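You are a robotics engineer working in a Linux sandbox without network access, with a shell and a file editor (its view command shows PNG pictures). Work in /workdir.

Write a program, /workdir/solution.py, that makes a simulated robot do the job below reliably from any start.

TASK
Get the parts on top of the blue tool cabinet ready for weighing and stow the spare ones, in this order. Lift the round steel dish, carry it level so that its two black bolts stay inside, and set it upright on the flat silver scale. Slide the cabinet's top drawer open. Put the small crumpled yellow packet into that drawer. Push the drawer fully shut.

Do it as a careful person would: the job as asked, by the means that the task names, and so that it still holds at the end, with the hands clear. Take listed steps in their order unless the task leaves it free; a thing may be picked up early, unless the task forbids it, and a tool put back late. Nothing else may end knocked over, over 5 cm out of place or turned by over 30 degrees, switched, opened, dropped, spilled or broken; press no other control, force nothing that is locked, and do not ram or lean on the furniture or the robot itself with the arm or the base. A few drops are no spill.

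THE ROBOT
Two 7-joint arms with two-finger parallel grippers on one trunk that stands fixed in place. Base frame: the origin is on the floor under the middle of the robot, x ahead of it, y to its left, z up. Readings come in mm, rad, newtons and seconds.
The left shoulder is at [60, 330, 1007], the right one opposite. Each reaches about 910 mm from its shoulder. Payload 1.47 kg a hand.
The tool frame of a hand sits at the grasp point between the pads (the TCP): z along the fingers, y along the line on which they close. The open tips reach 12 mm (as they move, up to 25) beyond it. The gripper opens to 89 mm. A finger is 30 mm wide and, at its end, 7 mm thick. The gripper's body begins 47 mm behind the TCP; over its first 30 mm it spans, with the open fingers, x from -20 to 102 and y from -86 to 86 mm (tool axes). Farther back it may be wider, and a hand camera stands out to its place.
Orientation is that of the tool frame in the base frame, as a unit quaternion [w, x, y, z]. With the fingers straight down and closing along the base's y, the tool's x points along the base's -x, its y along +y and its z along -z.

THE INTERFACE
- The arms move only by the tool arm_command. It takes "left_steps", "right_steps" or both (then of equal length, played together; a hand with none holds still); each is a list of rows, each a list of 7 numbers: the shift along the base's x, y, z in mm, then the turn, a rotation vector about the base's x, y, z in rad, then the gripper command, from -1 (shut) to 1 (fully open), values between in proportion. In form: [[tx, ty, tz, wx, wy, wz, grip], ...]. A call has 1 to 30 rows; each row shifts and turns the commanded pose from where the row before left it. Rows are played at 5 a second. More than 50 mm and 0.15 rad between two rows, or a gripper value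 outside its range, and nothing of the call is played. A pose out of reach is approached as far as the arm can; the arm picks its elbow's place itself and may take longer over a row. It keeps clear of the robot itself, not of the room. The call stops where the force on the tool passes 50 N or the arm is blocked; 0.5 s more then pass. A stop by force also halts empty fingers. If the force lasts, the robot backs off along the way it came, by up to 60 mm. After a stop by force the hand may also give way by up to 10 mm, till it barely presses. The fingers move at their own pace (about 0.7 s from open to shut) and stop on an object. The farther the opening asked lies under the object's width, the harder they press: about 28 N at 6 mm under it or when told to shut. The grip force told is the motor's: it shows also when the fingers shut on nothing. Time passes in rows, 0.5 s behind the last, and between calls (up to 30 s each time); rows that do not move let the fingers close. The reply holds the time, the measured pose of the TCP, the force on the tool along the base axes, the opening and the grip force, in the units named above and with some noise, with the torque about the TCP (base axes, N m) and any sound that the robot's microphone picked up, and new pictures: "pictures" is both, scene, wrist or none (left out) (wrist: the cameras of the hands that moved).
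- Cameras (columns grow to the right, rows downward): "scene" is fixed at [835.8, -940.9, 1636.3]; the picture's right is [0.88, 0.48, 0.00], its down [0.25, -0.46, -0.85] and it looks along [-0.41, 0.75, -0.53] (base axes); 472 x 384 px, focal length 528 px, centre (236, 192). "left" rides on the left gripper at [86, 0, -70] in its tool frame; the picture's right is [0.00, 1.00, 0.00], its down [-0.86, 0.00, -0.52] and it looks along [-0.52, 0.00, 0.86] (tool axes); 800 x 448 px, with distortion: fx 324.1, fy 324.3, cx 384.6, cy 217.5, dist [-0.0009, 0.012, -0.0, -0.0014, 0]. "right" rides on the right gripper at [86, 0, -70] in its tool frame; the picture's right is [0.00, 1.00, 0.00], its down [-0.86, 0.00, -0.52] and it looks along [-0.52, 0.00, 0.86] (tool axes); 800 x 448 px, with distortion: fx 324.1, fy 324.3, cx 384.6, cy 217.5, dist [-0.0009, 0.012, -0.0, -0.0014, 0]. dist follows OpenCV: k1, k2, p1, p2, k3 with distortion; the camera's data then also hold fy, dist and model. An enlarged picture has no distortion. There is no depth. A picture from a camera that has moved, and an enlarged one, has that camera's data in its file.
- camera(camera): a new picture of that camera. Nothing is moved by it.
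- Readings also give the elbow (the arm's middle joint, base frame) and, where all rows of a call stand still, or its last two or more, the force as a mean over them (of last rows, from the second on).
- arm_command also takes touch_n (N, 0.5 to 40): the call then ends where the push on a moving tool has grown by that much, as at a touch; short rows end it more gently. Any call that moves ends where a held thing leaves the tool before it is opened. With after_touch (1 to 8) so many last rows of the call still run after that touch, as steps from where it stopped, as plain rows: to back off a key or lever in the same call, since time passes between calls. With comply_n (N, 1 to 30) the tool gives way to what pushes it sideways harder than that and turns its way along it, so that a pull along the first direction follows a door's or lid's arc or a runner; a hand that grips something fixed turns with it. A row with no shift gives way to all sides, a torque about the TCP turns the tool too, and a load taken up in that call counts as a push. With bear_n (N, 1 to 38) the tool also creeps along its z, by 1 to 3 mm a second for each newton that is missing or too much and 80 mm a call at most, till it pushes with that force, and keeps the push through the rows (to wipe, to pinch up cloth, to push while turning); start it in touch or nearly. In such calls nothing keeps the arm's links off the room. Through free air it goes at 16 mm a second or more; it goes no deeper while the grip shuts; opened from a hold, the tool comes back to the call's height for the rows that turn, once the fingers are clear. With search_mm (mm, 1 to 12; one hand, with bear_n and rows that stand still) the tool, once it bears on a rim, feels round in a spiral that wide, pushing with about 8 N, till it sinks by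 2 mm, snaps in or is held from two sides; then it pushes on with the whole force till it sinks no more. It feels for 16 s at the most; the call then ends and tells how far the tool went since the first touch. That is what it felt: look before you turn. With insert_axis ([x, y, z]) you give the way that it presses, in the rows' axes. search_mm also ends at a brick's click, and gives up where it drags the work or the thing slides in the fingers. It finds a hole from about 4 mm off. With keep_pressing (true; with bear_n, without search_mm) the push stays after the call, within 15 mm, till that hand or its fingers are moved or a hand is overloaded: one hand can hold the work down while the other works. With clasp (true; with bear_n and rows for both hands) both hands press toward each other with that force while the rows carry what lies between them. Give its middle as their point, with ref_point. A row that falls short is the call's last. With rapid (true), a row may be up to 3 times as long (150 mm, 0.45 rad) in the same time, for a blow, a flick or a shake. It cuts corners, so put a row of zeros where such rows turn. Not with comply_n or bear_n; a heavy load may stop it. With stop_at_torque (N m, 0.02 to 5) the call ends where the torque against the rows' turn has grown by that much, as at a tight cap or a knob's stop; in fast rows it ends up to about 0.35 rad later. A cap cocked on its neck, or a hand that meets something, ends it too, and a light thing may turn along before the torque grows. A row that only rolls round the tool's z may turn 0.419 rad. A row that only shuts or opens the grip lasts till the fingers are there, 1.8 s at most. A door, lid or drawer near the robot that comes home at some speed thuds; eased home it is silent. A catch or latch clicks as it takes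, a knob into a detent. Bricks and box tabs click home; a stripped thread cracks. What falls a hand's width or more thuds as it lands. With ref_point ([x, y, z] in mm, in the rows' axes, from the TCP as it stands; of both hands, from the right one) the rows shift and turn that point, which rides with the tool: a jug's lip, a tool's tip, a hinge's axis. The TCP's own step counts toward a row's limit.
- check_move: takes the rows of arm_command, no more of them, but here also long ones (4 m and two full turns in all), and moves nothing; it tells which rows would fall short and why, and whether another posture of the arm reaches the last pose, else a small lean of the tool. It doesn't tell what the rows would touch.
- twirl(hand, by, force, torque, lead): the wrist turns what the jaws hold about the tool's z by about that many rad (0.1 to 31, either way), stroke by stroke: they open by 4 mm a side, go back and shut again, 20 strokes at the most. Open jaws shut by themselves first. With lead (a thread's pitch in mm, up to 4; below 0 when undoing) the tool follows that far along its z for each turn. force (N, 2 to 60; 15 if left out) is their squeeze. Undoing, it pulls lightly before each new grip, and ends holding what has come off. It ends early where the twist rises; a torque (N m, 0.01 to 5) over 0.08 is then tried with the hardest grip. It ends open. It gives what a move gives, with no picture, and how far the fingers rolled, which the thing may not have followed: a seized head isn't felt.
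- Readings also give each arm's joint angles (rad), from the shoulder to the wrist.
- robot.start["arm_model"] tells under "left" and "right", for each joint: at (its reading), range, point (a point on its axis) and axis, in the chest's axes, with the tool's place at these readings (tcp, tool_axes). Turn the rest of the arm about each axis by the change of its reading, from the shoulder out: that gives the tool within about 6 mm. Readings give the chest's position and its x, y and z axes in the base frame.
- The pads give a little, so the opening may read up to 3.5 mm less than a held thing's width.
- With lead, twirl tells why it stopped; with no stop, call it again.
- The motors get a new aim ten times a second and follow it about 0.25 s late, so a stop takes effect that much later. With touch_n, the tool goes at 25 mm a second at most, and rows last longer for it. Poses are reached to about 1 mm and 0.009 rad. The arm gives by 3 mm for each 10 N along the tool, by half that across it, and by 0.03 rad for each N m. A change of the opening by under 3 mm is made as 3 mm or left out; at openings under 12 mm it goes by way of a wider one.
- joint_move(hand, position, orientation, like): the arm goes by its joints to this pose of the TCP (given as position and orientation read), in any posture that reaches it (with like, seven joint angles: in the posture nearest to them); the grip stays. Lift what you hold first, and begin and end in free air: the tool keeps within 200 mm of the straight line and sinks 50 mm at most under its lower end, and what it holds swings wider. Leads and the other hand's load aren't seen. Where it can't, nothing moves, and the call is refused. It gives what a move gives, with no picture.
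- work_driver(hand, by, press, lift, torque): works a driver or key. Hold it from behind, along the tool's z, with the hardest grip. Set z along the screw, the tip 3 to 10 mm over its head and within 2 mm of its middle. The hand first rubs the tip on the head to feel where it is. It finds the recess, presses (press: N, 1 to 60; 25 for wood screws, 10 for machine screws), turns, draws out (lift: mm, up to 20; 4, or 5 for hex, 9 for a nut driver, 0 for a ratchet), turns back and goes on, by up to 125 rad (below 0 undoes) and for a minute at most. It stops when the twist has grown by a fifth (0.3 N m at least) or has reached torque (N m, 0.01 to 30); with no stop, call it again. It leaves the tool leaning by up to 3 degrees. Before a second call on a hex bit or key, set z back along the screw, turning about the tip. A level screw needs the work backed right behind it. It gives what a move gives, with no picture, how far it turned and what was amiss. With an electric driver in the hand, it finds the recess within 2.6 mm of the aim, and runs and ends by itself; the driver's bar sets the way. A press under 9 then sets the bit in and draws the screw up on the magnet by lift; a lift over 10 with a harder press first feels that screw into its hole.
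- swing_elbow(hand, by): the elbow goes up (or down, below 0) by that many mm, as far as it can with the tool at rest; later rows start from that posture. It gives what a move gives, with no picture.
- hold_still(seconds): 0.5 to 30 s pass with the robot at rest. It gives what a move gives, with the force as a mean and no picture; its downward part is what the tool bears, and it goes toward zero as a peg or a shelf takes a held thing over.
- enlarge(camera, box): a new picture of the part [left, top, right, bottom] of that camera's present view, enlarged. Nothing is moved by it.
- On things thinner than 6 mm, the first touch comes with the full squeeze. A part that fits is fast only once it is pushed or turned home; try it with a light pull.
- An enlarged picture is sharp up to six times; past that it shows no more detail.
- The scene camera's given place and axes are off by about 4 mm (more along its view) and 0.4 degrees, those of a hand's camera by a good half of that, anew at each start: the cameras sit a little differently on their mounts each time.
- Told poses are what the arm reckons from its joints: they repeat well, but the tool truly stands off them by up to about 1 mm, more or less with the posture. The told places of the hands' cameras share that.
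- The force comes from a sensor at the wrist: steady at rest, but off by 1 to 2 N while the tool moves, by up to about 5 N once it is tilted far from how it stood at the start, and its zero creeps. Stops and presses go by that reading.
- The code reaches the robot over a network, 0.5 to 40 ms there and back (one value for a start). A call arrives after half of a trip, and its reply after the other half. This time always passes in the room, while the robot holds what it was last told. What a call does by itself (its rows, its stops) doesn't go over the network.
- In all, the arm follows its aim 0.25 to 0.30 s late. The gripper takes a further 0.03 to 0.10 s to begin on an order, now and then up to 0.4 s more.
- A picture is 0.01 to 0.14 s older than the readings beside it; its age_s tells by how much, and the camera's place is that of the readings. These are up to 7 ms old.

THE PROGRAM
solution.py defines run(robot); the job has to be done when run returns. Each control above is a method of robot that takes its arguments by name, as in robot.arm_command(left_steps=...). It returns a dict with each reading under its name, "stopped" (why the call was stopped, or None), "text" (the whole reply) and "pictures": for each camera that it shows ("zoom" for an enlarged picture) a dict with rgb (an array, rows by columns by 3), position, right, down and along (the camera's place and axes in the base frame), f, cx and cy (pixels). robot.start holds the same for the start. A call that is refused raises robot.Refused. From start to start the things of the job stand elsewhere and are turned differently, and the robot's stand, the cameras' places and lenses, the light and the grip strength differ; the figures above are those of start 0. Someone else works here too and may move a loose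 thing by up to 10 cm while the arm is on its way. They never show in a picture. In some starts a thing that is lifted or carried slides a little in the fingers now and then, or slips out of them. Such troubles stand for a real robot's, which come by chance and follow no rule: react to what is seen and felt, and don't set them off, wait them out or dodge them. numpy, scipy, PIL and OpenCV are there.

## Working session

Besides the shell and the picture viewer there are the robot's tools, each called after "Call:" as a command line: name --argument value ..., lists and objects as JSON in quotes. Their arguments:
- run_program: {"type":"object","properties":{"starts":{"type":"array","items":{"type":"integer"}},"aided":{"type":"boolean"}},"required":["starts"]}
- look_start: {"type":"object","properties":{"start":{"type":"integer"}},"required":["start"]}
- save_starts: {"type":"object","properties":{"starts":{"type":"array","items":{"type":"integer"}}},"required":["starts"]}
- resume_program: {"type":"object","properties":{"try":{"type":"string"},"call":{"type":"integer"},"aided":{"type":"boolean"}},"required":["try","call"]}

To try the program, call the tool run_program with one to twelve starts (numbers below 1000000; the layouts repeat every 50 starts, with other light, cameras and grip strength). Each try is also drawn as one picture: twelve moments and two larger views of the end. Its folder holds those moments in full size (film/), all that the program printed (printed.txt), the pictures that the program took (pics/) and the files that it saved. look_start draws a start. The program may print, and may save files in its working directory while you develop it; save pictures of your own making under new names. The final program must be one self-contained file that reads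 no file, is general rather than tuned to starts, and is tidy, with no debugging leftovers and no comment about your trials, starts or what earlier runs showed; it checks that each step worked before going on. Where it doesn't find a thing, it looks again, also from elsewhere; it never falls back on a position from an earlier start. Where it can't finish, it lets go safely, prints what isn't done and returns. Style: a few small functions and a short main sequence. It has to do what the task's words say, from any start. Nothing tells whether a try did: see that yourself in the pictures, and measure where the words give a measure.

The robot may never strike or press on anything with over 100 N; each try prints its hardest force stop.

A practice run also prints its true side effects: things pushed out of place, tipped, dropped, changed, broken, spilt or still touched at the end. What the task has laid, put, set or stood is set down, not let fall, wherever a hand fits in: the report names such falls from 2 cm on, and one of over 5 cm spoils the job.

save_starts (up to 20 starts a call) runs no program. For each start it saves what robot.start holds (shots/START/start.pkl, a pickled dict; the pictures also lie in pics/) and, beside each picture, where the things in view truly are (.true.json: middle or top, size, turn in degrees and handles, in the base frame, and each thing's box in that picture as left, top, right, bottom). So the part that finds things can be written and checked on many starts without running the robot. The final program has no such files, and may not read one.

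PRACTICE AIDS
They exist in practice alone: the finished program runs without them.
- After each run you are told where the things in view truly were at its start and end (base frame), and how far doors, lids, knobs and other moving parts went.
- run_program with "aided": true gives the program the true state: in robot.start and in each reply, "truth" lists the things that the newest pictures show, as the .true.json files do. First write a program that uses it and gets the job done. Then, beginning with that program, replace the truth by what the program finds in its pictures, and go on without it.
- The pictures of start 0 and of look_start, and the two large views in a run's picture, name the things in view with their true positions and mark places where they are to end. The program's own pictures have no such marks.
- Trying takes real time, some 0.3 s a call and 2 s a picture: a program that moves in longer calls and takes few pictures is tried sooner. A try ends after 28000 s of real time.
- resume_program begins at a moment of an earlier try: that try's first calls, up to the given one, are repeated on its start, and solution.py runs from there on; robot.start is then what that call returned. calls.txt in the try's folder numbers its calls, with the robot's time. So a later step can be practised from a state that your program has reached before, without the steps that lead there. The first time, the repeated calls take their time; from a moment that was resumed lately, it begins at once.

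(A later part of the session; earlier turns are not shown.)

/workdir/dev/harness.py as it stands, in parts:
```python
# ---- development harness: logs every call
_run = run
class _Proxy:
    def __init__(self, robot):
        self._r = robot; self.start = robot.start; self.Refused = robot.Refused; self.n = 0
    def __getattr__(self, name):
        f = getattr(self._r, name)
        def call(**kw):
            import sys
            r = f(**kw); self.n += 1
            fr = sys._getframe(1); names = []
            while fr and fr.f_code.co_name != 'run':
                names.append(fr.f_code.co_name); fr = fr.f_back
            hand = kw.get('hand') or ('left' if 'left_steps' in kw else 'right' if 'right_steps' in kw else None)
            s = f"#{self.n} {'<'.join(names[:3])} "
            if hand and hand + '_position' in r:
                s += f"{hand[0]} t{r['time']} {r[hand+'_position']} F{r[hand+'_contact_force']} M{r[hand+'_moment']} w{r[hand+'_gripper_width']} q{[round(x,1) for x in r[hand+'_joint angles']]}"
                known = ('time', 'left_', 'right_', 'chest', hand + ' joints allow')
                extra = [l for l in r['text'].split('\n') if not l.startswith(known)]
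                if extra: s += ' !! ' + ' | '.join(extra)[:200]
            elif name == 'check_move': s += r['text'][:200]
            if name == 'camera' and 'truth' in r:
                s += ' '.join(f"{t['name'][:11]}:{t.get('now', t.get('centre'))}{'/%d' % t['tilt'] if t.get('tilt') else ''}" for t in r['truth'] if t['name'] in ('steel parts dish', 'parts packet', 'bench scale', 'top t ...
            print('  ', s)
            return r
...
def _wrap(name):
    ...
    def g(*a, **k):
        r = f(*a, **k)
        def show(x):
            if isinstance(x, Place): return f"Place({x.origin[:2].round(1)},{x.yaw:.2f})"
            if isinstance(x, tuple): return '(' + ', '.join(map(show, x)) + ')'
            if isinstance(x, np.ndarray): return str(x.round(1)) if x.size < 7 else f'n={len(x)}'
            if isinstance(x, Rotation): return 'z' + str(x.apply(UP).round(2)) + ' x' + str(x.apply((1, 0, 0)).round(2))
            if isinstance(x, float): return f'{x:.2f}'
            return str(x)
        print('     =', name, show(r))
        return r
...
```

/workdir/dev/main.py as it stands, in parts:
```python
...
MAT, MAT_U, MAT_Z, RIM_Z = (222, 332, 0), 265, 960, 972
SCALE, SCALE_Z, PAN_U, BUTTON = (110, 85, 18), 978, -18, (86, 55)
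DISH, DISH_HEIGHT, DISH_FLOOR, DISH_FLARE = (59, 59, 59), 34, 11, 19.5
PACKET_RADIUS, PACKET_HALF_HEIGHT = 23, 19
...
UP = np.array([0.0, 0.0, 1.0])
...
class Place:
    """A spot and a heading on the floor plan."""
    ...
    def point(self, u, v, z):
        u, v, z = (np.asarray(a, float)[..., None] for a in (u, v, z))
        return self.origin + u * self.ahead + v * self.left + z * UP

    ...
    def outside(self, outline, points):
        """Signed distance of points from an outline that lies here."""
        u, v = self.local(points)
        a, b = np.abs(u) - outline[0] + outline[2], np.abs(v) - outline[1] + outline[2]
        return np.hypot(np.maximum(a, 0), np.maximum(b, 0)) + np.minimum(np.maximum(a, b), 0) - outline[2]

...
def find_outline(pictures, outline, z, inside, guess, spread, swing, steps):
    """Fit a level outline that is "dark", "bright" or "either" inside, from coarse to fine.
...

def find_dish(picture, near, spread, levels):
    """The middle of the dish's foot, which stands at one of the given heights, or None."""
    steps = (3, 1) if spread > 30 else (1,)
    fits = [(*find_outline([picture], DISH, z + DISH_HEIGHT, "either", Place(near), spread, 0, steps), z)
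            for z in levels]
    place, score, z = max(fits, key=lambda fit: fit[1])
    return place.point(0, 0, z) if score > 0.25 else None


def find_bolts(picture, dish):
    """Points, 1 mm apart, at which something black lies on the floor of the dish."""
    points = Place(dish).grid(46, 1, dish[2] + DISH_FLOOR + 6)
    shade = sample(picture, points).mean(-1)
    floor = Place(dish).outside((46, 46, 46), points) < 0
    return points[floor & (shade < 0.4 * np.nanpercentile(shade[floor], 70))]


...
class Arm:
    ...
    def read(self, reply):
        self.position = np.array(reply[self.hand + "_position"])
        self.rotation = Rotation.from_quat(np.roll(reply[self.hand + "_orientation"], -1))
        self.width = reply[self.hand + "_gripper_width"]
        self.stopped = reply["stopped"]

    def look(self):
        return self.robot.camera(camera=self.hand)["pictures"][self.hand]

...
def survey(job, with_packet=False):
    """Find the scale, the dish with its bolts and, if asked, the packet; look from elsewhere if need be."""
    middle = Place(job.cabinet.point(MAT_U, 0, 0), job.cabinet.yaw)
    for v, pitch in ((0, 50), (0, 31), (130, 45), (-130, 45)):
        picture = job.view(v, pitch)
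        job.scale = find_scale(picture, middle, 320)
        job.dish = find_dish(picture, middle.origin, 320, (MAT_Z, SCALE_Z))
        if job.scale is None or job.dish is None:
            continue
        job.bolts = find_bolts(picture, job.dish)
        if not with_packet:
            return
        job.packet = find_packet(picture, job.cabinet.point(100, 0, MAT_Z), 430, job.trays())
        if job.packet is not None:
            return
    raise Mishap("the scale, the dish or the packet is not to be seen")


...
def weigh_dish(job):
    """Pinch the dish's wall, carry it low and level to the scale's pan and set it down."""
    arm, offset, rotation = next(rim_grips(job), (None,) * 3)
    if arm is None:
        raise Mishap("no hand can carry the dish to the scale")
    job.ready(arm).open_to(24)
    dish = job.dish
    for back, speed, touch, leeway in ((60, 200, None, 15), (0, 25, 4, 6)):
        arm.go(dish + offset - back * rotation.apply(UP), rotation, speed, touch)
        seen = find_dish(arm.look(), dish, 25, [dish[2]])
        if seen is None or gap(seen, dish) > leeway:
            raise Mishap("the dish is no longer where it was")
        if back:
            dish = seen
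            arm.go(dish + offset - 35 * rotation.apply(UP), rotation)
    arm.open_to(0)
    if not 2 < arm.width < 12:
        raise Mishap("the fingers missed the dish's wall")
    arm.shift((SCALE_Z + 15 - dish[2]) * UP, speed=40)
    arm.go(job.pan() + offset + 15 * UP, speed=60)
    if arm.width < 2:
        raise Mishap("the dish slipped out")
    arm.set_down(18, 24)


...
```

View /tmp/a.png

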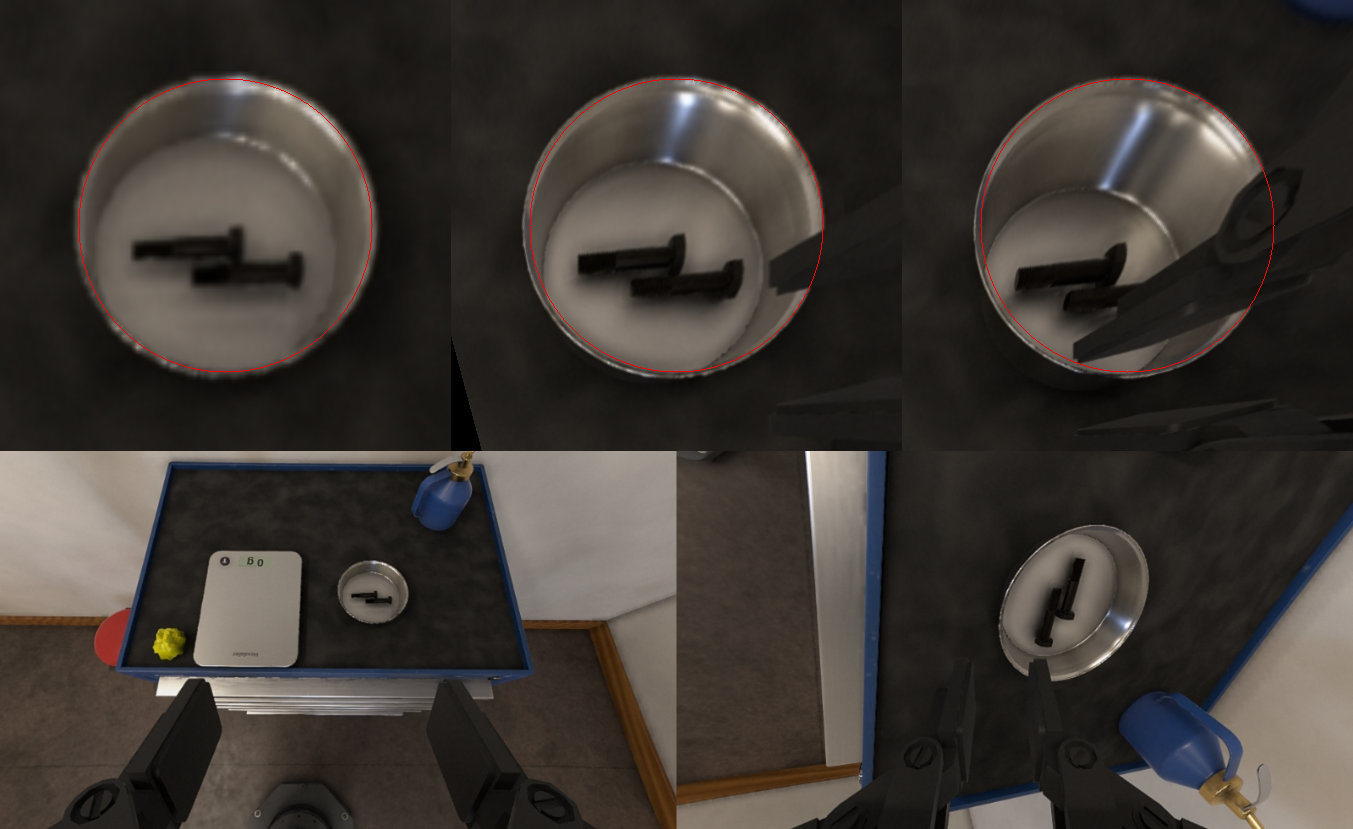

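```bash
cd /workdir && python - <<'E'
s=open('dev/main.py').read()
old=s[s.index('def find_dish('):s.index('def find_bolts')]
new='''def find_dish(picture, near, spread):
    """The middle of the dish's foot, taken to stand as high as the given point, or None."""
    steps = (3, 1) if spread > 30 else (1,)
    rim, score = find_outline([picture], DISH, near[2] + DISH_HEIGHT, "either", Place(near), spread, 0, steps)
    return rim.point(0, 0, near[2]) if score > 0.25 else None


'''
s=s.replace(old,new)
s=s.replace('''        job.dish = find_dish(picture, middle.origin, 320, (MAT_Z, SCALE_Z))
        if job.scale is None or job.dish is None:
            continue
''','''        job.dish = find_dish(picture, middle.point(0, 0, SCALE_Z), 320)
        if job.scale is not None and job.dish is not None and job.scale.outside(SCALE, job.dish) > 10:
            job.dish = find_dish(picture, job.dish - (SCALE_Z - MAT_Z) * UP, 30)
        if job.scale is None or job.dish is None:
            continue
''')
s=s.replace("find_dish(arm.look(), dish, 25, [dish[2]])","find_dish(arm.look(), dish, 25)")
s=s.replace("(59, 59, 59), 34","(60, 60, 60), 34")
open('dev/main.py','w').write(s)
h=open('dev/harness.py').read()
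h=h.replace("_run = run\n","""_run = run
import builtins as _b
def _log(*a):
    with open('log.txt', 'a') as f: _b.print(*a, file=f)
def print(*a):
    _b.print(*a); _log('>>>', *a)
""").replace("print('  ', s)","_log('  ', s)").replace("print('     =', name","_log('     =', name")
open('dev/harness.py','w').write(h)
E
cat dev/main.py dev/harness.py > solution.py
```

```text
(no output)
```

Call:
run_program --starts '[0]' --aided true

```text
start 0: the program ran to its end; ended at 174 s after 90 calls; force stops 0; side effects: none; picture: runs/008_start0/film.png
truly, at the start (base frame, mm): steel parts dish middle [676.0, -180.0, 977.0], turned 90.0 degrees; bench scale pan top [638.0, 30.0, 978.0], turned 90.0 degrees; top tool cabinet drawer middle [669.0, -100.0, 872.0], slid to 0.0 (shut 0.0, open 375.0); parts packet middle [585.0, 159.0, 979.0], turned 92.0 degrees; bench scale middle [656.0, 30.0, 969.0], turned 90.0 degrees; black bolt middle [665.0, -192.0, 978.0], turned 92.0 degrees; black bolt middle [676.0, -167.0, 978.0], turned 92.0 degrees
truly, at the end (base frame, mm): steel parts dish middle [638.0, 29.0, 995.0], turned 91.0 degrees; bench scale pan top [638.0, 30.0, 978.0], turned 90.0 degrees; top tool cabinet drawer middle [669.0, -100.0, 872.0], slid to 0.0 (shut 0.0, open 375.0); parts packet middle [614.0, -12.0, 871.0], turned 149.0 degrees
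truly, parts that move: top tool cabinet drawer slides from 0 (shut) to 375 (open) mm: 0 at the start, 0 to 304.6 on the way, 0 at the end; second tool cabinet drawer slides from 0 (shut) to 375 (open) mm: 0 at the start, 0 to 0 on the way, 0 at the end; bench scale tare button slides from 0 (shut) to 2 (open) mm: -0 at the start, -0 to -0 on the way, -0 at the end; third tool cabinet drawer slides from 0 (shut) to 375 (open) mm: 0 at the start, 0 to 0 on the way, 0 at the end; fourth tool cabinet drawer slides from 0 (shut) to 375 (open) mm: 0 at the start, 0 to 0 on the way, 0 at the end
touch (np.float64(10.321885921134003), np.float64(59.556932503547465)) [512.1 -38.4 914.9]
home (np.float64(2.8233867753840274), np.float64(110.9290723637692)) stopped in row 15 (right hand): the force on the tool changed by as much as was asked; the commanded pose now lies on the row's line, as far along as the tool got
```

View /workdir/runs/008_start0/film.png

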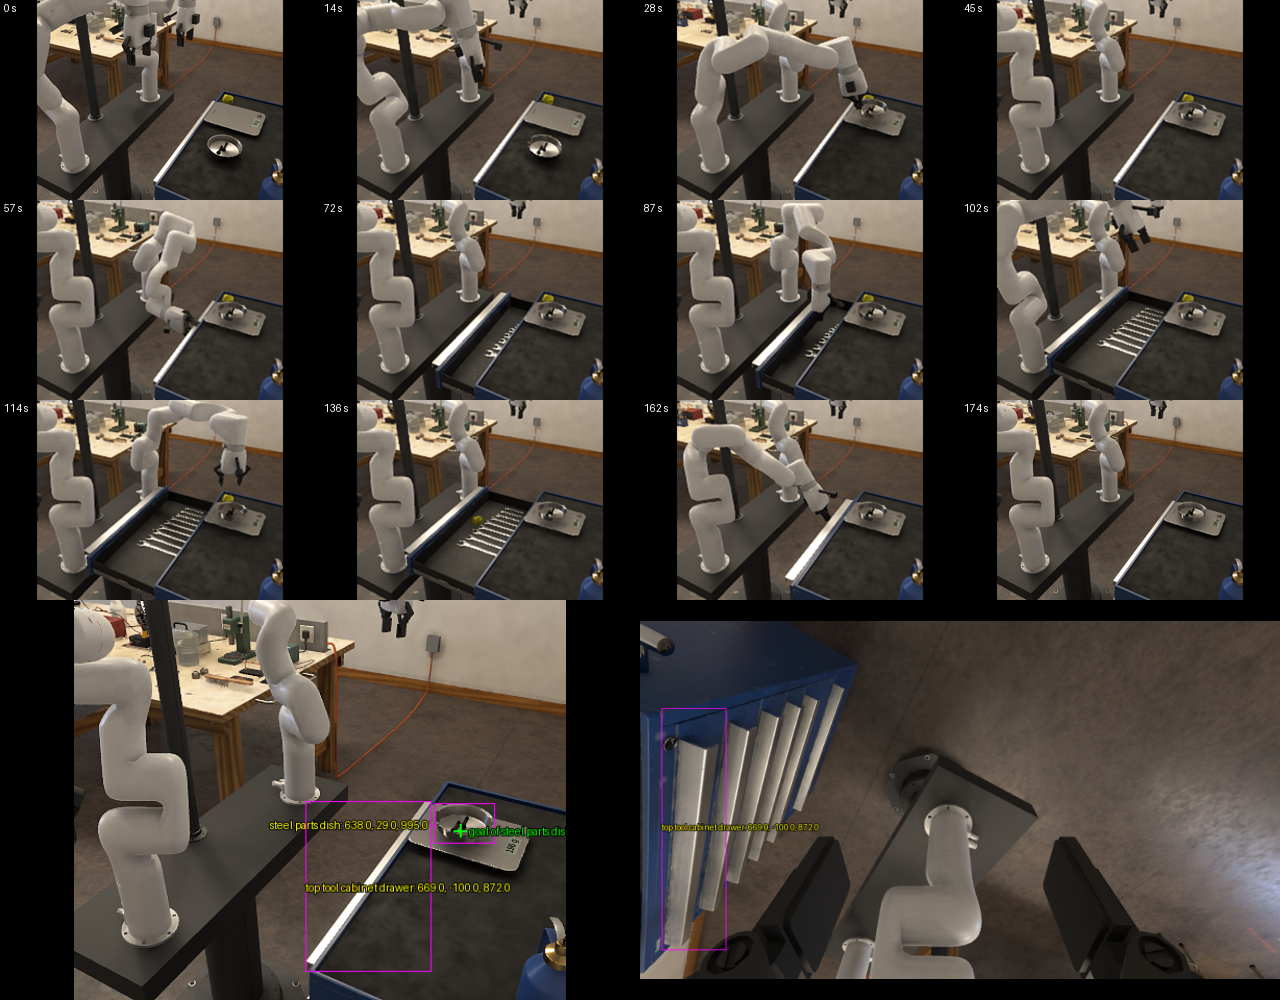

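```bash
cd /workdir && ls runs/008_start0; grep -v find_outline runs/008_start0/log.txt | sed 's/ M\[[^]]*\]//; s/, /,/g' | cut -c1-215
```

```text
calls.txt
film
film.png
log.txt
pics
printed.txt
solution.py
     = find_mat (Place([510. -90.],0.00),0.51)
   #1 swing_to<park<use l t4.5 [224.7,615.5,1220.1] F[0.2,0.1,0.1] w88.8 q[-1.1,-0.4,0.0,1.7,0.0,1.8,-0.0]
   #2 swing_to<view<find_cabinet r t8.6 [460.3,-90.6,1299.9] F[-0.2,-0.1,-0.1] w88.8 q[-0.0,-0.5,0.5,1.9,-0.2,1.0,0.6]
   #3 look<view<find_cabinet steel parts:[676.0,-180.0,977.0] top tool ca:0.0 parts packe:[585.0,159.0,979.0] bench scale:[656.0,30.0,969.0]
     = find_mat (Place([502. -98.],0.22),0.76)
   #4 swing_to<view<survey r t11.2 [451.9,-98.2,1299.9] F[-0.2,-0.1,-0.2] w88.8 q[0.0,-0.6,0.5,1.9,-0.2,1.0,0.6]
   #5 look<view<survey steel parts:[676.0,-180.0,977.0] top tool ca:0.0 parts packe:[585.0,159.0,979.0] bench scale:[656.0,30.0,969.0]
     = find_scale Place([655.   29.5],-0.40)
     = find_dish [ 665. -178.  978.]
     = find_dish [ 675. -180.  960.]
     = find_bolts n=888
   #6 swing_to<ready<weigh_dish r t13.6 [396.3,-153.6,1199.9] F[0.5,-0.4,-0.1] w88.8 q[0.2,-0.5,0.2,1.9,0.1,1.5,-0.1]
   #7 shift<open_to<weigh_dish r t15.0 [396.4,-153.7,1200.0] F[0.1,-0.5,0.0] w24.0 q[0.2,-0.5,0.2,1.9,0.1,1.5,-0.1]
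   #8 shift<go<weigh_dish r t18.5 [599.6,-198.7,1055.5] F[0.1,0.2,-0.4] w24.0 q[0.2,0.0,0.0,1.9,-0.0,0.9,-1.6]
   #9 look<weigh_dish<carry_out steel parts:[676.0,-180.0,977.0] top tool ca:0.0 parts packe:[585.0,159.0,979.0] bench scale:[656.0,30.0,969.0]
     = find_dish [ 675. -179.  960.]
   #10 shift<go<weigh_dish r t19.4 [606.6,-194.6,1032.0] F[0.1,-0.1,-0.2] w24.0 q[0.2,0.0,0.0,1.9,-0.0,0.8,-1.6]
   #11 shift<go<weigh_dish r t21.6 [618.9,-193.8,998.5] F[-0.1,0.2,0.3] w24.0 q[0.2,0.1,0.0,2.0,-0.0,0.7,-1.6]
   #12 look<weigh_dish<carry_out steel parts:[676.0,-180.0,977.0] top tool ca:0.0 parts packe:[585.0,159.0,979.0] bench scale:[656.0,30.0,969.0]
     = find_dish [ 675. -178.  960.]
   #13 shift<open_to<weigh_dish r t22.6 [619.1,-193.4,998.1] F[0.1,-0.1,0.0] w5.5 q[0.2,0.1,0.0,1.9,-0.0,0.8,-1.6]
   #14 shift<weigh_dish<carry_out r t24.1 [618.5,-193.4,1031.2] F[0.0,0.0,-2.0] w5.5 q[0.2,0.1,0.0,1.9,-0.0,0.8,-1.6]
   #15 shift<go<weigh_dish r t28.3 [580.7,15.9,1031.8] F[0.0,-0.3,-2.5] w5.5 q[0.5,0.3,0.2,1.6,-0.2,0.9,-1.1]
   #16 shift<set_down<weigh_dish r t30.0 [581.0,15.6,1016.0] F[0.1,-0.1,-1.8] w5.5 q[0.5,0.3,0.2,1.7,-0.2,0.9,-1.1] !! stopped in row 5 (right hand): the force on the tool changed by as much as was asked; the comman
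   #17 shift<open_to<set_down r t31.1 [581.0,15.6,1016.2] F[-0.1,0.0,-0.1] w24.0 q[0.5,0.3,0.2,1.7,-0.2,0.9,-1.1]
   #18 shift<back_off<set_down r t32.5 [559.0,10.4,1077.5] F[0.0,0.1,-0.3] w24.0 q[0.5,0.2,0.2,1.6,-0.2,1.0,-1.1]
   #19 shift<rise<use r t33.4 [558.1,8.9,1139.0] F[0.2,-0.1,-0.5] w24.0 q[0.5,0.2,0.2,1.4,-0.2,1.2,-1.1]
   #20 swing_to<view<survey r t36.0 [451.5,-98.4,1299.5] F[-0.2,-0.3,-0.2] w24.0 q[0.0,-0.6,0.5,1.9,-0.2,1.0,0.6]
   #21 shift<open_to<view r t37.4 [451.5,-98.2,1299.5] F[-0.1,-0.3,-0.2] w88.8 q[0.0,-0.6,0.5,1.9,-0.2,1.0,0.6]
   #22 look<view<survey steel parts:[638.0,29.0,995.0] top tool ca:0.0 parts packe:[585.0,159.0,979.0] bench scale:[656.0,30.0,969.0]
     = find_scale Place([655.   29.5],0.22)
     = find_dish [639.  29. 978.]
     = find_bolts n=923
   #23 swing_to<view<survey r t39.3 [451.6,-98.2,1299.4] F[-0.1,-0.1,-0.3] w88.8 q[0.0,-0.6,0.5,1.9,-0.2,1.0,0.6]
   #24 look<view<survey steel parts:[638.0,29.0,995.0] top tool ca:0.0 parts packe:[585.0,159.0,979.0] bench scale:[656.0,30.0,969.0]
     = find_scale Place([655.   29.5],0.22)
     = find_dish [639.  29. 978.]
     = find_bolts n=922
     = find_packet [584.4 157.8 979. ]
   #25 swing_to<view<measure_drawer r t41.8 [452.2,-98.0,1299.6] F[0.1,-0.3,-0.1] w88.8 q[-0.0,-0.3,0.5,1.5,-0.1,1.4,0.5]
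   #26 look<view<measure_drawer steel parts:[638.0,29.0,995.0] top tool ca:0.0 parts packe:[585.0,159.0,979.0] bench scale:[656.0,30.0,969.0]
     = find_drawer -8.00
   #27 swing_to<park<use r t44.6 [226.2,-616.1,1220.0] F[0.0,-0.2,-0.1] w88.8 q[-1.1,-0.4,0.0,1.7,0.0,1.8,-0.0]
   #28 swing_to<ready<pull_drawer l t47.1 [332.9,65.2,1200.1] F[-0.2,-0.2,0.0] w88.8 q[0.4,-0.5,0.3,1.9,0.2,1.5,-0.1]
   #29 can_follow<pull_drawer<open_drawer every row is in reach
   #30 shift<open_to<pull_drawer l t48.3 [333.0,65.6,1200.1] F[-0.2,-0.2,0.0] w44.9 q[0.4,-0.5,0.3,1.9,0.2,1.5,-0.1]
   #31 shift<go<pull_drawer l t51.4 [429.6,-38.3,1080.5] F[-0.2,0.1,0.0] w44.9 q[0.4,-0.3,0.5,2.3,-0.6,0.5,-0.6]
   #32 shift<go<pull_drawer l t53.7 [444.4,-38.4,915.6] F[-0.5,0.3,-0.7] w44.9 q[0.0,0.5,1.0,2.5,-2.4,1.6,1.1]
   #33 shift<go<pull_drawer l t54.8 [495.0,-38.5,915.5] F[-0.3,-0.3,-0.6] w44.9 q[0.0,0.5,0.9,2.5,-2.6,1.5,1.0]
   #34 shift<pull_drawer<open_drawer l t57.1 [512.1,-38.4,914.9] F[-1.0,0.1,-0.9] w44.9 q[-0.0,0.5,0.9,2.4,-2.6,1.5,1.0] !! stopped in row 8 (left hand): the force on the tool changed by as much as was asked; the co
>>> touch (np.float64(10.321885921134003),np.float64(59.556932503547465)) [512.1 -38.4 914.9]
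   #35 shift<pull_drawer<open_drawer l t57.8 [507.4,-38.3,916.1] F[-0.4,0.0,-0.7] w44.9 q[-0.0,0.5,0.9,2.4,-2.6,1.5,1.0]
   #36 shift<open_to<pull_drawer l t58.9 [507.4,-38.4,916.6] F[-0.4,0.4,0.7] w23.6 q[0.0,0.5,0.9,2.4,-2.6,1.5,1.0]
   #37 shift<pull_drawer<open_drawer l t60.3 [497.0,-38.5,916.6] F[8.0,-5.3,-0.8] w23.6 q[0.0,0.5,0.9,2.4,-2.6,1.5,1.0]
   #38 shift<pull_drawer<open_drawer l t63.6 [335.0,-38.6,916.5] F[1.2,-3.9,-0.4] w23.6 q[0.2,0.5,1.2,2.7,-2.2,1.8,1.1]
   #39 shift<open_to<pull_drawer l t65.0 [335.0,-38.5,916.3] F[-0.5,0.0,-0.6] w45.1 q[0.2,0.5,1.2,2.7,-2.2,1.8,1.1]
   #40 shift<go<pull_drawer l t65.9 [286.4,-38.3,916.3] F[-0.4,0.1,-0.6] w45.1 q[0.3,0.5,1.3,2.7,-2.0,1.9,1.1]
   #41 shift<go<pull_drawer l t68.2 [286.0,-39.8,1139.8] F[0.0,0.2,-0.5] w45.1 q[-0.5,0.9,2.4,2.2,-1.4,1.8,0.1]
   #42 swing_to<park<use l t72.1 [225.0,615.8,1220.3] F[0.1,0.0,-0.2] w45.1 q[-1.1,-0.4,0.0,1.7,0.0,1.8,-0.0]
   #43 swing_to<view<measure_drawer r t74.2 [452.6,-97.3,1299.6] F[-0.2,-0.1,-0.1] w88.8 q[0.2,-0.3,0.4,1.5,-0.2,1.4,0.6]
   #44 look<view<measure_drawer steel parts:[638.0,29.0,995.0] top tool ca:171.8 parts packe:[585.0,159.0,979.0] bench scale:[656.0,30.0,969.0]
     = find_drawer 166.00
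   #45 swing_to<park<use r t76.7 [225.2,-616.2,1219.8] F[0.1,-0.3,-0.1] w88.8 q[-1.1,-0.4,0.0,1.7,0.0,1.8,-0.0]
   #46 swing_to<ready<widen_drawer l t79.0 [332.3,65.3,1199.6] F[-0.4,0.3,-0.2] w45.1 q[0.4,-0.5,0.3,1.9,0.2,1.5,-0.1]
   #47 shift<open_to<widen_drawer l t80.2 [333.0,65.5,1199.6] F[-0.3,0.2,0.1] w0.0 q[0.4,-0.5,0.3,1.9,0.2,1.5,-0.1]
   #48 shift<go<widen_drawer l t83.3 [422.4,-7.7,1000.0] F[-0.3,0.1,-0.2] w0.0 q[0.3,0.1,0.5,1.9,-0.0,1.2,0.8]
   #49 shift<go<widen_drawer l t87.3 [422.1,-9.0,931.1] F[-0.1,0.3,0.0] w0.0 q[0.3,0.1,0.5,2.0,-0.1,1.0,0.8]
   #50 shift<go<widen_drawer l t94.0 [268.8,-9.0,931.8] F[3.9,0.7,0.2] w0.0 q[0.4,-0.2,0.6,2.4,0.1,1.0,0.9]
   #51 shift<widen_drawer<open_drawer l t94.8 [282.6,-9.4,931.6] F[-0.1,0.1,0.1] w0.0 q[0.4,-0.2,0.6,2.3,0.1,1.0,0.9]
   #52 shift<rise<park l t96.5 [282.4,-9.8,1139.7] F[0.3,-0.1,-0.1] w0.0 q[0.4,-0.3,0.5,1.8,0.1,1.6,0.9]
   #53 swing_to<park<use l t99.0 [224.5,615.9,1220.2] F[-0.1,-0.1,0.0] w0.0 q[-1.1,-0.4,0.0,1.7,0.0,1.8,-0.0]
   #54 swing_to<view<measure_drawer r t101.9 [452.1,-99.2,1300.3] F[-0.1,-0.2,0.2] w88.8 q[0.2,-0.3,0.4,1.5,-0.2,1.4,0.6]
   #55 look<view<measure_drawer steel parts:[638.0,29.0,995.0] top tool ca:304.6 parts packe:[585.0,159.0,979.0] bench scale:[656.0,30.0,969.0]
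     = find_drawer 289.00
   #56 swing_to<view<survey r t104.0 [452.2,-97.9,1299.6] F[0.0,-0.2,0.0] w88.8 q[-0.0,-0.6,0.5,1.9,-0.2,1.0,0.6]
   #57 look<view<survey steel parts:[638.0,29.0,995.0] top tool ca:304.6 parts packe:[585.0,159.0,979.0] bench scale:[656.0,30.0,969.0]
     = find_scale Place([655.   29.5],-0.40)
     = find_dish [639.  29. 978.]
     = find_bolts n=920
     = find_packet [584.4 157.8 979. ]
   #58 swing_to<park<use r t108.2 [226.8,-614.4,1220.3] F[0.0,-0.2,0.1] w88.8 q[-1.1,-0.4,0.0,1.7,0.0,1.8,-0.0]
   #59 swing_to<ready<stow_packet l t110.7 [333.0,65.6,1199.7] F[0.0,0.1,-0.1] w0.0 q[0.4,-0.5,0.2,1.9,0.1,1.5,-0.1]
     = packet_grip ([ 584.4  157.8 1000. ],z[-0. -0. -1.] x[ 0.53 -0.85  0.  ])
   #60 shift<open_to<stow_packet l t112.3 [333.0,65.6,1199.7] F[-0.1,0.1,-0.1] w72.0 q[0.4,-0.5,0.2,1.9,0.1,1.5,-0.1]
   #61 shift<go<stow_packet l t114.5 [584.8,157.5,1072.2] F[-0.2,-0.3,1.1] w72.0 q[0.3,0.3,0.1,1.4,-0.0,1.5,-0.7]
   #62 look<stow_packet<carry_out steel parts:[638.0,29.0,995.0] top tool ca:304.6 parts packe:[585.0,159.0,979.0] bench scale:[656.0,30.0,969.0]
     = find_packet [585.7 157.1 979. ]
   #63 shift<go<stow_packet l t115.4 [585.2,157.3,1042.6] F[-0.1,0.1,-0.2] w72.0 q[0.3,0.3,0.1,1.5,-0.0,1.4,-0.7]
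   #64 shift<go<stow_packet l t117.7 [585.8,157.7,1001.2] F[0.2,0.3,0.1] w72.0 q[0.3,0.3,0.1,1.6,-0.0,1.3,-0.7]
   #65 shift<open_to<stow_packet l t119.3 [586.1,157.6,1001.6] F[0.7,0.6,2.9] w42.8 q[0.3,0.3,0.1,1.6,-0.0,1.3,-0.7]
   #66 shift<go<stow_packet l t120.3 [585.6,156.5,1030.9] F[0.0,0.0,-0.7] w42.8 q[0.3,0.3,0.1,1.5,-0.0,1.4,-0.7]
   #67 shift<go<stow_packet l t121.0 [586.3,142.5,1032.8] F[0.0,0.0,-0.1] w42.8 q[0.3,0.3,0.1,1.5,-0.0,1.4,-0.7]
   #68 shift<go<stow_packet l t123.7 [490.8,142.5,1030.9] F[-0.2,0.2,-0.4] w42.8 q[0.3,-0.2,0.1,2.2,-0.1,0.9,0.5]
   #69 shift<go<stow_packet l t126.7 [311.4,-9.2,1032.2] F[-0.1,0.3,-0.3] w42.8 q[0.5,-0.4,0.5,2.2,-0.1,1.1,1.0]
   #70 shift<go<stow_packet l t128.4 [311.3,-8.6,915.3] F[0.0,0.3,-0.6] w42.8 q[0.4,-0.2,0.6,2.5,-0.2,0.7,1.2]
   #71 shift<stow_packet<carry_out l t130.3 [312.1,-9.0,899.7] F[-0.1,0.1,-0.3] w42.8 q[0.4,-0.2,0.6,2.5,-0.3,0.7,1.2] !! stopped in row 7 (left hand): the force on the tool changed by as much as was asked; the comm
   #72 shift<open_to<stow_packet l t131.2 [312.2,-9.0,899.7] F[0.0,0.0,-0.1] w62.4 q[0.4,-0.2,0.6,2.5,-0.3,0.7,1.2]
   #73 shift<rise<stow_packet l t133.2 [312.1,-8.6,1139.4] F[0.4,0.0,-0.6] w62.4 q[0.4,-0.4,0.5,1.9,-0.1,1.3,1.0]
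   #74 swing_to<park<use l t135.6 [224.0,616.0,1220.4] F[0.4,0.4,0.0] w62.4 q[-1.1,-0.4,0.0,1.7,0.0,1.8,-0.0]
   #75 swing_to<view<survey r t138.3 [452.7,-99.4,1299.9] F[-0.2,-0.3,-0.3] w88.8 q[-0.0,-0.6,0.5,1.9,-0.2,1.0,0.6]
   #76 look<view<survey steel parts:[638.0,29.0,995.0] top tool ca:304.6 parts packe:[308.0,-12.0,871.0] bench scale:[656.0,30.0,969.0]
     = find_scale Place([655.   29.5],-0.40)
     = find_dish [639.  29. 978.]
     = find_bolts n=908
     = find_packet [312.  -10.6 871. ]
   #77 swing_to<view<measure_drawer r t141.8 [451.7,-98.3,1299.6] F[-0.1,0.0,-0.1] w88.8 q[-0.0,-0.3,0.5,1.5,-0.1,1.4,0.5]
   #78 look<view<measure_drawer steel parts:[638.0,29.0,995.0] top tool ca:304.6 parts packe:[308.0,-12.0,871.0] bench scale:[656.0,30.0,969.0]
     = find_drawer 289.00
   #79 swing_to<ready<shut_drawer r t143.4 [396.2,-153.3,1200.3] F[0.2,-0.2,-0.2] w88.8 q[0.1,-0.5,0.2,1.9,0.1,1.5,-0.1]
   #80 shift<open_to<shut_drawer r t144.8 [396.4,-153.3,1199.6] F[0.1,0.0,0.2] w0.0 q[0.1,-0.5,0.2,1.9,0.1,1.5,-0.1]
   #81 shift<go<shut_drawer r t147.3 [176.5,9.9,1004.6] F[0.2,-0.1,0.0] w0.0 q[0.2,-0.7,0.8,2.3,0.5,1.3,0.8]
   #82 shift<go<shut_drawer r t150.5 [176.3,10.7,937.8] F[0.3,0.0,0.1] w0.0 q[0.2,-0.6,1.0,2.5,0.5,1.1,0.8]
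   #83 shift<go<shut_drawer r t161.8 [445.3,11.1,924.9] F[-2.7,-0.4,0.7] w0.0 q[-0.7,-0.5,1.6,2.4,0.1,0.4,0.8]
   #84 shift<shut_drawer<carry_out r t165.5 [477.8,12.9,925.6] F[-4.5,-1.1,2.1] w0.0 q[-0.9,-0.5,1.7,2.3,0.1,0.4,0.8] !! heard: click | stopped in row 15 (right hand): the force on the tool changed by as much as was
>>> home (np.float64(2.8233867753840274),np.float64(110.9290723637692)) stopped in row 15 (right hand): the force on the tool changed by as much as was asked; the commanded pose now lies on the row's line,as far alo
   #85 shift<shut_drawer<carry_out r t166.4 [448.9,10.9,924.9] F[0.0,-0.4,-0.3] w0.0 q[-0.8,-0.5,1.6,2.4,0.1,0.4,0.8]
   #86 shift<rise<use r t168.2 [448.3,11.1,1140.8] F[0.2,0.0,0.0] w0.0 q[-0.4,-0.5,1.1,1.9,0.1,0.9,0.7]
   #87 swing_to<view<measure_drawer r t169.8 [451.9,-98.5,1299.8] F[0.1,0.0,-0.1] w0.0 q[0.2,-0.3,0.4,1.5,-0.2,1.4,0.6]
   #88 shift<open_to<view r t171.2 [452.1,-98.8,1300.0] F[0.1,0.0,0.1] w88.8 q[0.2,-0.3,0.4,1.5,-0.2,1.4,0.6]
   #89 look<view<measure_drawer steel parts:[638.0,29.0,995.0] top tool ca:0.0 parts packe:[614.0,-12.0,871.0] bench scale:[656.0,30.0,969.0]
     = find_drawer -8.00
   #90 swing_to<park r t174.2 [226.3,-615.4,1220.3] F[0.2,-0.1,0.0] w88.8 q[-1.1,-0.4,0.0,1.7,0.0,1.8,0.0]
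```

```bash
cd /workdir && cat > dev/lg.sh <<'E'
#!/bin/bash
# lg.sh run from to
grep -v find_outline runs/$1*/log.txt | sed 's/ M\[[^]]*\]//; s/, /,/g; s/ q\[[^]]*\]//; s/the force on the tool changed by as much as was asked.*/TOUCH/; s/steel parts/D/; s/top tool ca/Dr/; s/parts packe/P/; s/bench scale/S/; s/^ *//; s/shift<//; s/<carry_out//' | awk -v a=${2:-0} -v b=${3:-9999} '/^#/{n=substr($1,2)+0} n>=a&&n<=b' | cut -c1-${4:-200}
E
chmod +x dev/lg.sh
```

```text
(no output)
```

Call:
run_program --starts '[1,6,8,10,27,33]' --aided true

```text
start 1: the program ran to its end; ended at 187 s after 90 calls; force stops 0; side effects: none; picture: runs/009_start1/film.png
truly, at the start (base frame, mm): steel parts dish middle [791.0, -130.0, 977.0], turned 90.0 degrees; bench scale pan top [753.0, 80.0, 978.0], turned 90.0 degrees; top tool cabinet drawer middle [719.0, -50.0, 872.0], slid to 0.0 (shut 0.0, open 375.0); parts packet middle [633.0, 252.0, 979.0], turned 162.0 degrees
truly, at the end (base frame, mm): steel parts dish middle [751.0, 78.0, 995.0], turned 89.0 degrees; bench scale pan top [753.0, 80.0, 978.0], turned 90.0 degrees; top tool cabinet drawer middle [719.0, -50.0, 872.0], slid to 0.0 (shut 0.0, open 375.0); parts packet middle [678.0, -10.0, 876.0], turned 176.0 degrees
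truly, parts that move: top tool cabinet drawer slides from 0 (shut) to 375 (open) mm: 0 at the start, 0 to 301.6 on the way, 0 at the end; second tool cabinet drawer slides from 0 (shut) to 375 (open) mm: 0 at the start, 0 to 0 on the way, 0 at the end; bench scale tare button slides from 0 (shut) to 2 (open) mm: -0 at the start, -0 to -0 on the way, -0 at the end; third tool cabinet drawer slides from 0 (shut) to 375 (open) mm: 0 at the start, 0 to 0 on the way, 0 at the end; fourth tool cabinet drawer slides from 0 (shut) to 375 (open) mm: 0 at the start, 0 to 0 on the way, 0 at the end
touch (np.float64(7.882191381776913), np.float64(2.91247169305473)) [561.4 -42.8 916.8]
home (np.float64(1.5841422623497665), np.float64(54.834481653973995)) stopped in row 16 (right hand): the force on the tool changed by as much as was asked; the commanded pose now lies on the row's line, as far along as the tool got

start 6: the program ran to its end; ended at 181 s after 90 calls; force stops 0; side effects: none; picture: runs/009_start6/film.png
truly, at the start (base frame, mm): steel parts dish middle [728.0, -180.0, 977.0], turned 90.0 degrees; bench scale pan top [690.0, 30.0, 978.0], turned 90.0 degrees; top tool cabinet drawer middle [669.0, -100.0, 872.0], slid to 0.0 (shut 0.0, open 375.0); parts packet middle [850.0, 206.0, 979.0], turned 165.0 degrees; bench scale middle [708.0, 30.0, 969.0], turned 90.0 degrees
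truly, at the end (base frame, mm): steel parts dish middle [692.0, 28.0, 995.0], turned 90.0 degrees; bench scale pan top [690.0, 30.0, 978.0], turned 90.0 degrees; top tool cabinet drawer middle [669.0, -100.0, 872.0], slid to 0.0 (shut 0.0, open 375.0); parts packet middle [623.0, -6.0, 871.0], turned 164.0 degrees
truly, parts that move: top tool cabinet drawer slides from 0 (shut) to 375 (open) mm: 0 at the start, 0 to 300.9 on the way, 0 at the end; second tool cabinet drawer slides from 0 (shut) to 375 (open) mm: 0 at the start, 0 to 0 on the way, 0 at the end; bench scale tare button slides from 0 (shut) to 2 (open) mm: -0 at the start, -0 to -0 on the way, -0 at the end; third tool cabinet drawer slides from 0 (shut) to 375 (open) mm: 0 at the start, 0 to 0 on the way, 0 at the end; fourth tool cabinet drawer slides from 0 (shut) to 375 (open) mm: 0 at the start, 0 to 0 on the way, 0 at the end
touch (np.float64(7.741809840420507), np.float64(64.86666012534975)) [512.5 -37.6 914.3]
home (np.float64(-0.7614916913337514), np.float64(114.67380946130655)) stopped in row 16 (right hand): the force on the tool changed by as much as was asked; the commanded pose now lies on the row's line, as far along as the tool got

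start 8: the program ran to its end; ended at 149 s after 81 calls; force stops 0; side effects: none; picture: runs/009_start8/film.png
truly, at the start (base frame, mm): steel parts dish middle [526.0, 413.0, 977.0], turned 135.0 degrees; bench scale pan top [351.0, 535.0, 978.0], turned 135.0 degrees; top tool cabinet drawer middle [473.0, 473.0, 872.0], slid to 0.0 (shut 0.0, open 375.0); parts packet middle [337.0, 742.0, 979.0], turned 64.0 degrees; bench scale middle [363.0, 547.0, 969.0], turned 135.0 degrees; black bolt middle [517.0, 422.0, 978.0], turned 137.0 degrees; black bolt middle [527.0, 397.0, 978.0], turned 137.0 degrees; bench scale tare button middle [385.0, 647.0, 979.0], slid to -0.0 (shut 0.0, open 2.0)
truly, at the end (base frame, mm): steel parts dish middle [351.0, 538.0, 995.0], turned 138.0 degrees; bench scale pan top [351.0, 535.0, 978.0], turned 135.0 degrees; top tool cabinet drawer middle [473.0, 473.0, 872.0], slid to 0.0 (shut 0.0, open 375.0); black bolt middle [340.0, 547.0, 996.0], turned 140.0 degrees; black bolt middle [351.0, 522.0, 996.0], turned 140.0 degrees; bench scale tare button middle [385.0, 647.0, 979.0], slid to -0.0 (shut 0.0, open 2.0); bench scale middle [363.0, 547.0, 969.0], turned 135.0 degrees
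truly, parts that move: top tool cabinet drawer slides from 0 (shut) to 375 (open) mm: 0 at the start, 0 to 163.4 on the way, 0 at the end; bench scale tare button slides from 0 (shut) to 2 (open) mm: -0 at the start, -0 to -0 on the way, -0 at the end; second tool cabinet drawer slides from 0 (shut) to 375 (open) mm: 0 at the start, 0 to 0 on the way, 0 at the end; third tool cabinet drawer slides from 0 (shut) to 375 (open) mm: 0 at the start, 0 to 0 on the way, 0 at the end; fourth tool cabinet drawer slides from 0 (shut) to 375 (open) mm: 0 at the start, 0 to 0 on the way, 0 at the end
touch (np.float64(11.228453065711172), np.float64(-53.2498071975669)) [392.8 330.5 915.1]
Trying again: the right hand did not arrive (out of reach).
home (np.float64(4.595945562440242), np.float64(-159.57713697978267)) None

start 10: the program ran to its end; ended at 161 s after 89 calls; force stops 0; side effects: none; picture: runs/009_start10/film.png
truly, at the start (base frame, mm): steel parts dish middle [502.0, -615.0, 977.0], turned 45.0 degrees; bench scale pan top [624.0, -440.0, 978.0], turned 45.0 degrees; top tool cabinet drawer middle [509.0, -509.0, 872.0], slid to 0.0 (shut 0.0, open 375.0); parts packet middle [837.0, -520.0, 979.0], turned 79.0 degrees; black bolt middle [486.0, -616.0, 978.0], turned 47.0 degrees; black bolt middle [511.0, -606.0, 978.0], turned 47.0 degrees; bench scale middle [636.0, -453.0, 969.0], turned 45.0 degrees
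truly, at the end (base frame, mm): steel parts dish middle [627.0, -439.0, 995.0], turned 47.0 degrees; bench scale pan top [624.0, -440.0, 978.0], turned 45.0 degrees; top tool cabinet drawer middle [509.0, -509.0, 872.0], slid to 0.0 (shut 0.0, open 375.0); oil can middle [523.0, -877.0, 1053.0], turned 65.0 degrees
truly, parts that move: top tool cabinet drawer slides from 0 (shut) to 375 (open) mm: 0 at the start, 0 to 214 on the way, 0 at the end; bench scale tare button slides from 0 (shut) to 2 (open) mm: -0 at the start, -0 to -0 on the way, -0 at the end; second tool cabinet drawer slides from 0 (shut) to 375 (open) mm: 0 at the start, 0 to 0 on the way, 0 at the end; third tool cabinet drawer slides from 0 (shut) to 375 (open) mm: 0 at the start, 0 to 0 on the way, 0 at the end; fourth tool cabinet drawer slides from 0 (shut) to 375 (open) mm: 0 at the start, 0 to 0 on the way, 0 at the end
touch (np.float64(5.084075718492167), np.float64(37.59112002706913)) [ 426.2 -367.7  916.6]
home (np.float64(-1.8956654348545208), np.float64(146.34604777335622)) stopped in row 15 (right hand): the force on the tool changed by as much as was asked; the commanded pose now lies on the row's line, as far along as the tool got

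start 27: the program ran to its end; ended at 187 s after 93 calls; force stops 0; side effects: none; picture: runs/009_start27/film.png
truly, at the start (base frame, mm): steel parts dish middle [780.0, -130.0, 977.0], turned 90.0 degrees; bench scale pan top [742.0, 80.0, 978.0], turned 90.0 degrees; top tool cabinet drawer middle [719.0, -50.0, 872.0], slid to 0.0 (shut 0.0, open 375.0); parts packet middle [908.0, 230.0, 979.0], turned -7.0 degrees
truly, at the end (base frame, mm): steel parts dish middle [742.0, 79.0, 995.0], turned 90.0 degrees; bench scale pan top [742.0, 80.0, 978.0], turned 90.0 degrees; top tool cabinet drawer middle [416.0, -50.0, 872.0], slid to 302.8 (shut 0.0, open 375.0); parts packet middle [964.0, 244.0, 979.0], turned -8.0 degrees; top tool cabinet drawer inside top [506.0, -50.0, 852.0], turned -90.0 degrees
truly, parts that move: top tool cabinet drawer slides from 0 (shut) to 375 (open) mm: 0 at the start, 0 to 302.8 on the way, 302.8 at the end; second tool cabinet drawer slides from 0 (shut) to 375 (open) mm: 0 at the start, 0 to 0 on the way, 0 at the end; bench scale tare button slides from 0 (shut) to 2 (open) mm: -0 at the start, -0 to -0 on the way, -0 at the end; third tool cabinet drawer slides from 0 (shut) to 375 (open) mm: 0 at the start, 0 to 0 on the way, 0 at the end; fourth tool cabinet drawer slides from 0 (shut) to 375 (open) mm: 0 at the start, 0 to 0 on the way, 0 at the end
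touch (np.float64(7.902651916659108), np.float64(14.631596239422977)) [561.3 -35.8 915.1]
Trying again: the packet is no longer where it was.
Trying again: the packet is out of reach.
Trying again: the packet is out of reach.
Trying again: the packet is out of reach.
Trying again: the packet is out of reach.
Trying again: the packet is out of reach.
Not done: 6 tries were not enough.

start 33: the program ran to its end; ended at 48 s after 26 calls; force stops 0; side effects: none; picture: runs/009_start33/film.png
truly, at the start (base frame, mm): steel parts dish middle [428.0, -612.0, 977.0], turned 45.0 degrees; bench scale pan top [549.0, -436.0, 978.0], turned 45.0 degrees; top tool cabinet drawer middle [438.0, -509.0, 872.0], slid to 0.0 (shut 0.0, open 375.0); parts packet middle [675.0, -371.0, 979.0], turned 158.0 degrees; black bolt middle [412.0, -612.0, 978.0], turned 47.0 degrees; black bolt middle [437.0, -603.0, 978.0], turned 47.0 degrees; bench scale middle [562.0, -449.0, 969.0], turned 45.0 degrees
truly, at the end (base frame, mm): steel parts dish middle [553.0, -437.0, 995.0], turned 52.0 degrees; bench scale pan top [549.0, -436.0, 978.0], turned 45.0 degrees; top tool cabinet drawer middle [438.0, -509.0, 872.0], slid to 0.0 (shut 0.0, open 375.0); parts packet middle [675.0, -371.0, 979.0], turned 158.0 degrees; oil can middle [449.0, -874.0, 1053.0], turned 65.0 degrees; black bolt middle [537.0, -440.0, 996.0], turned 53.0 degrees; black bolt middle [561.0, -428.0, 996.0], turned 52.0 degrees
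truly, parts that move: top tool cabinet drawer slides from 0 (shut) to 375 (open) mm: 0 at the start, 0 to 0 on the way, 0 at the end; bench scale tare button slides from 0 (shut) to 2 (open) mm: -0 at the start, -0 to -0 on the way, -0 at the end; second tool cabinet drawer slides from 0 (shut) to 375 (open) mm: 0 at the start, 0 to 0 on the way, 0 at the end; third tool cabinet drawer slides from 0 (shut) to 375 (open) mm: 0 at the start, 0 to 0 on the way, 0 at the end; fourth tool cabinet drawer slides from 0 (shut) to 375 (open) mm: 0 at the start, 0 to 0 on the way, 0 at the end
Not done: it found no way there; nothing moved.
```

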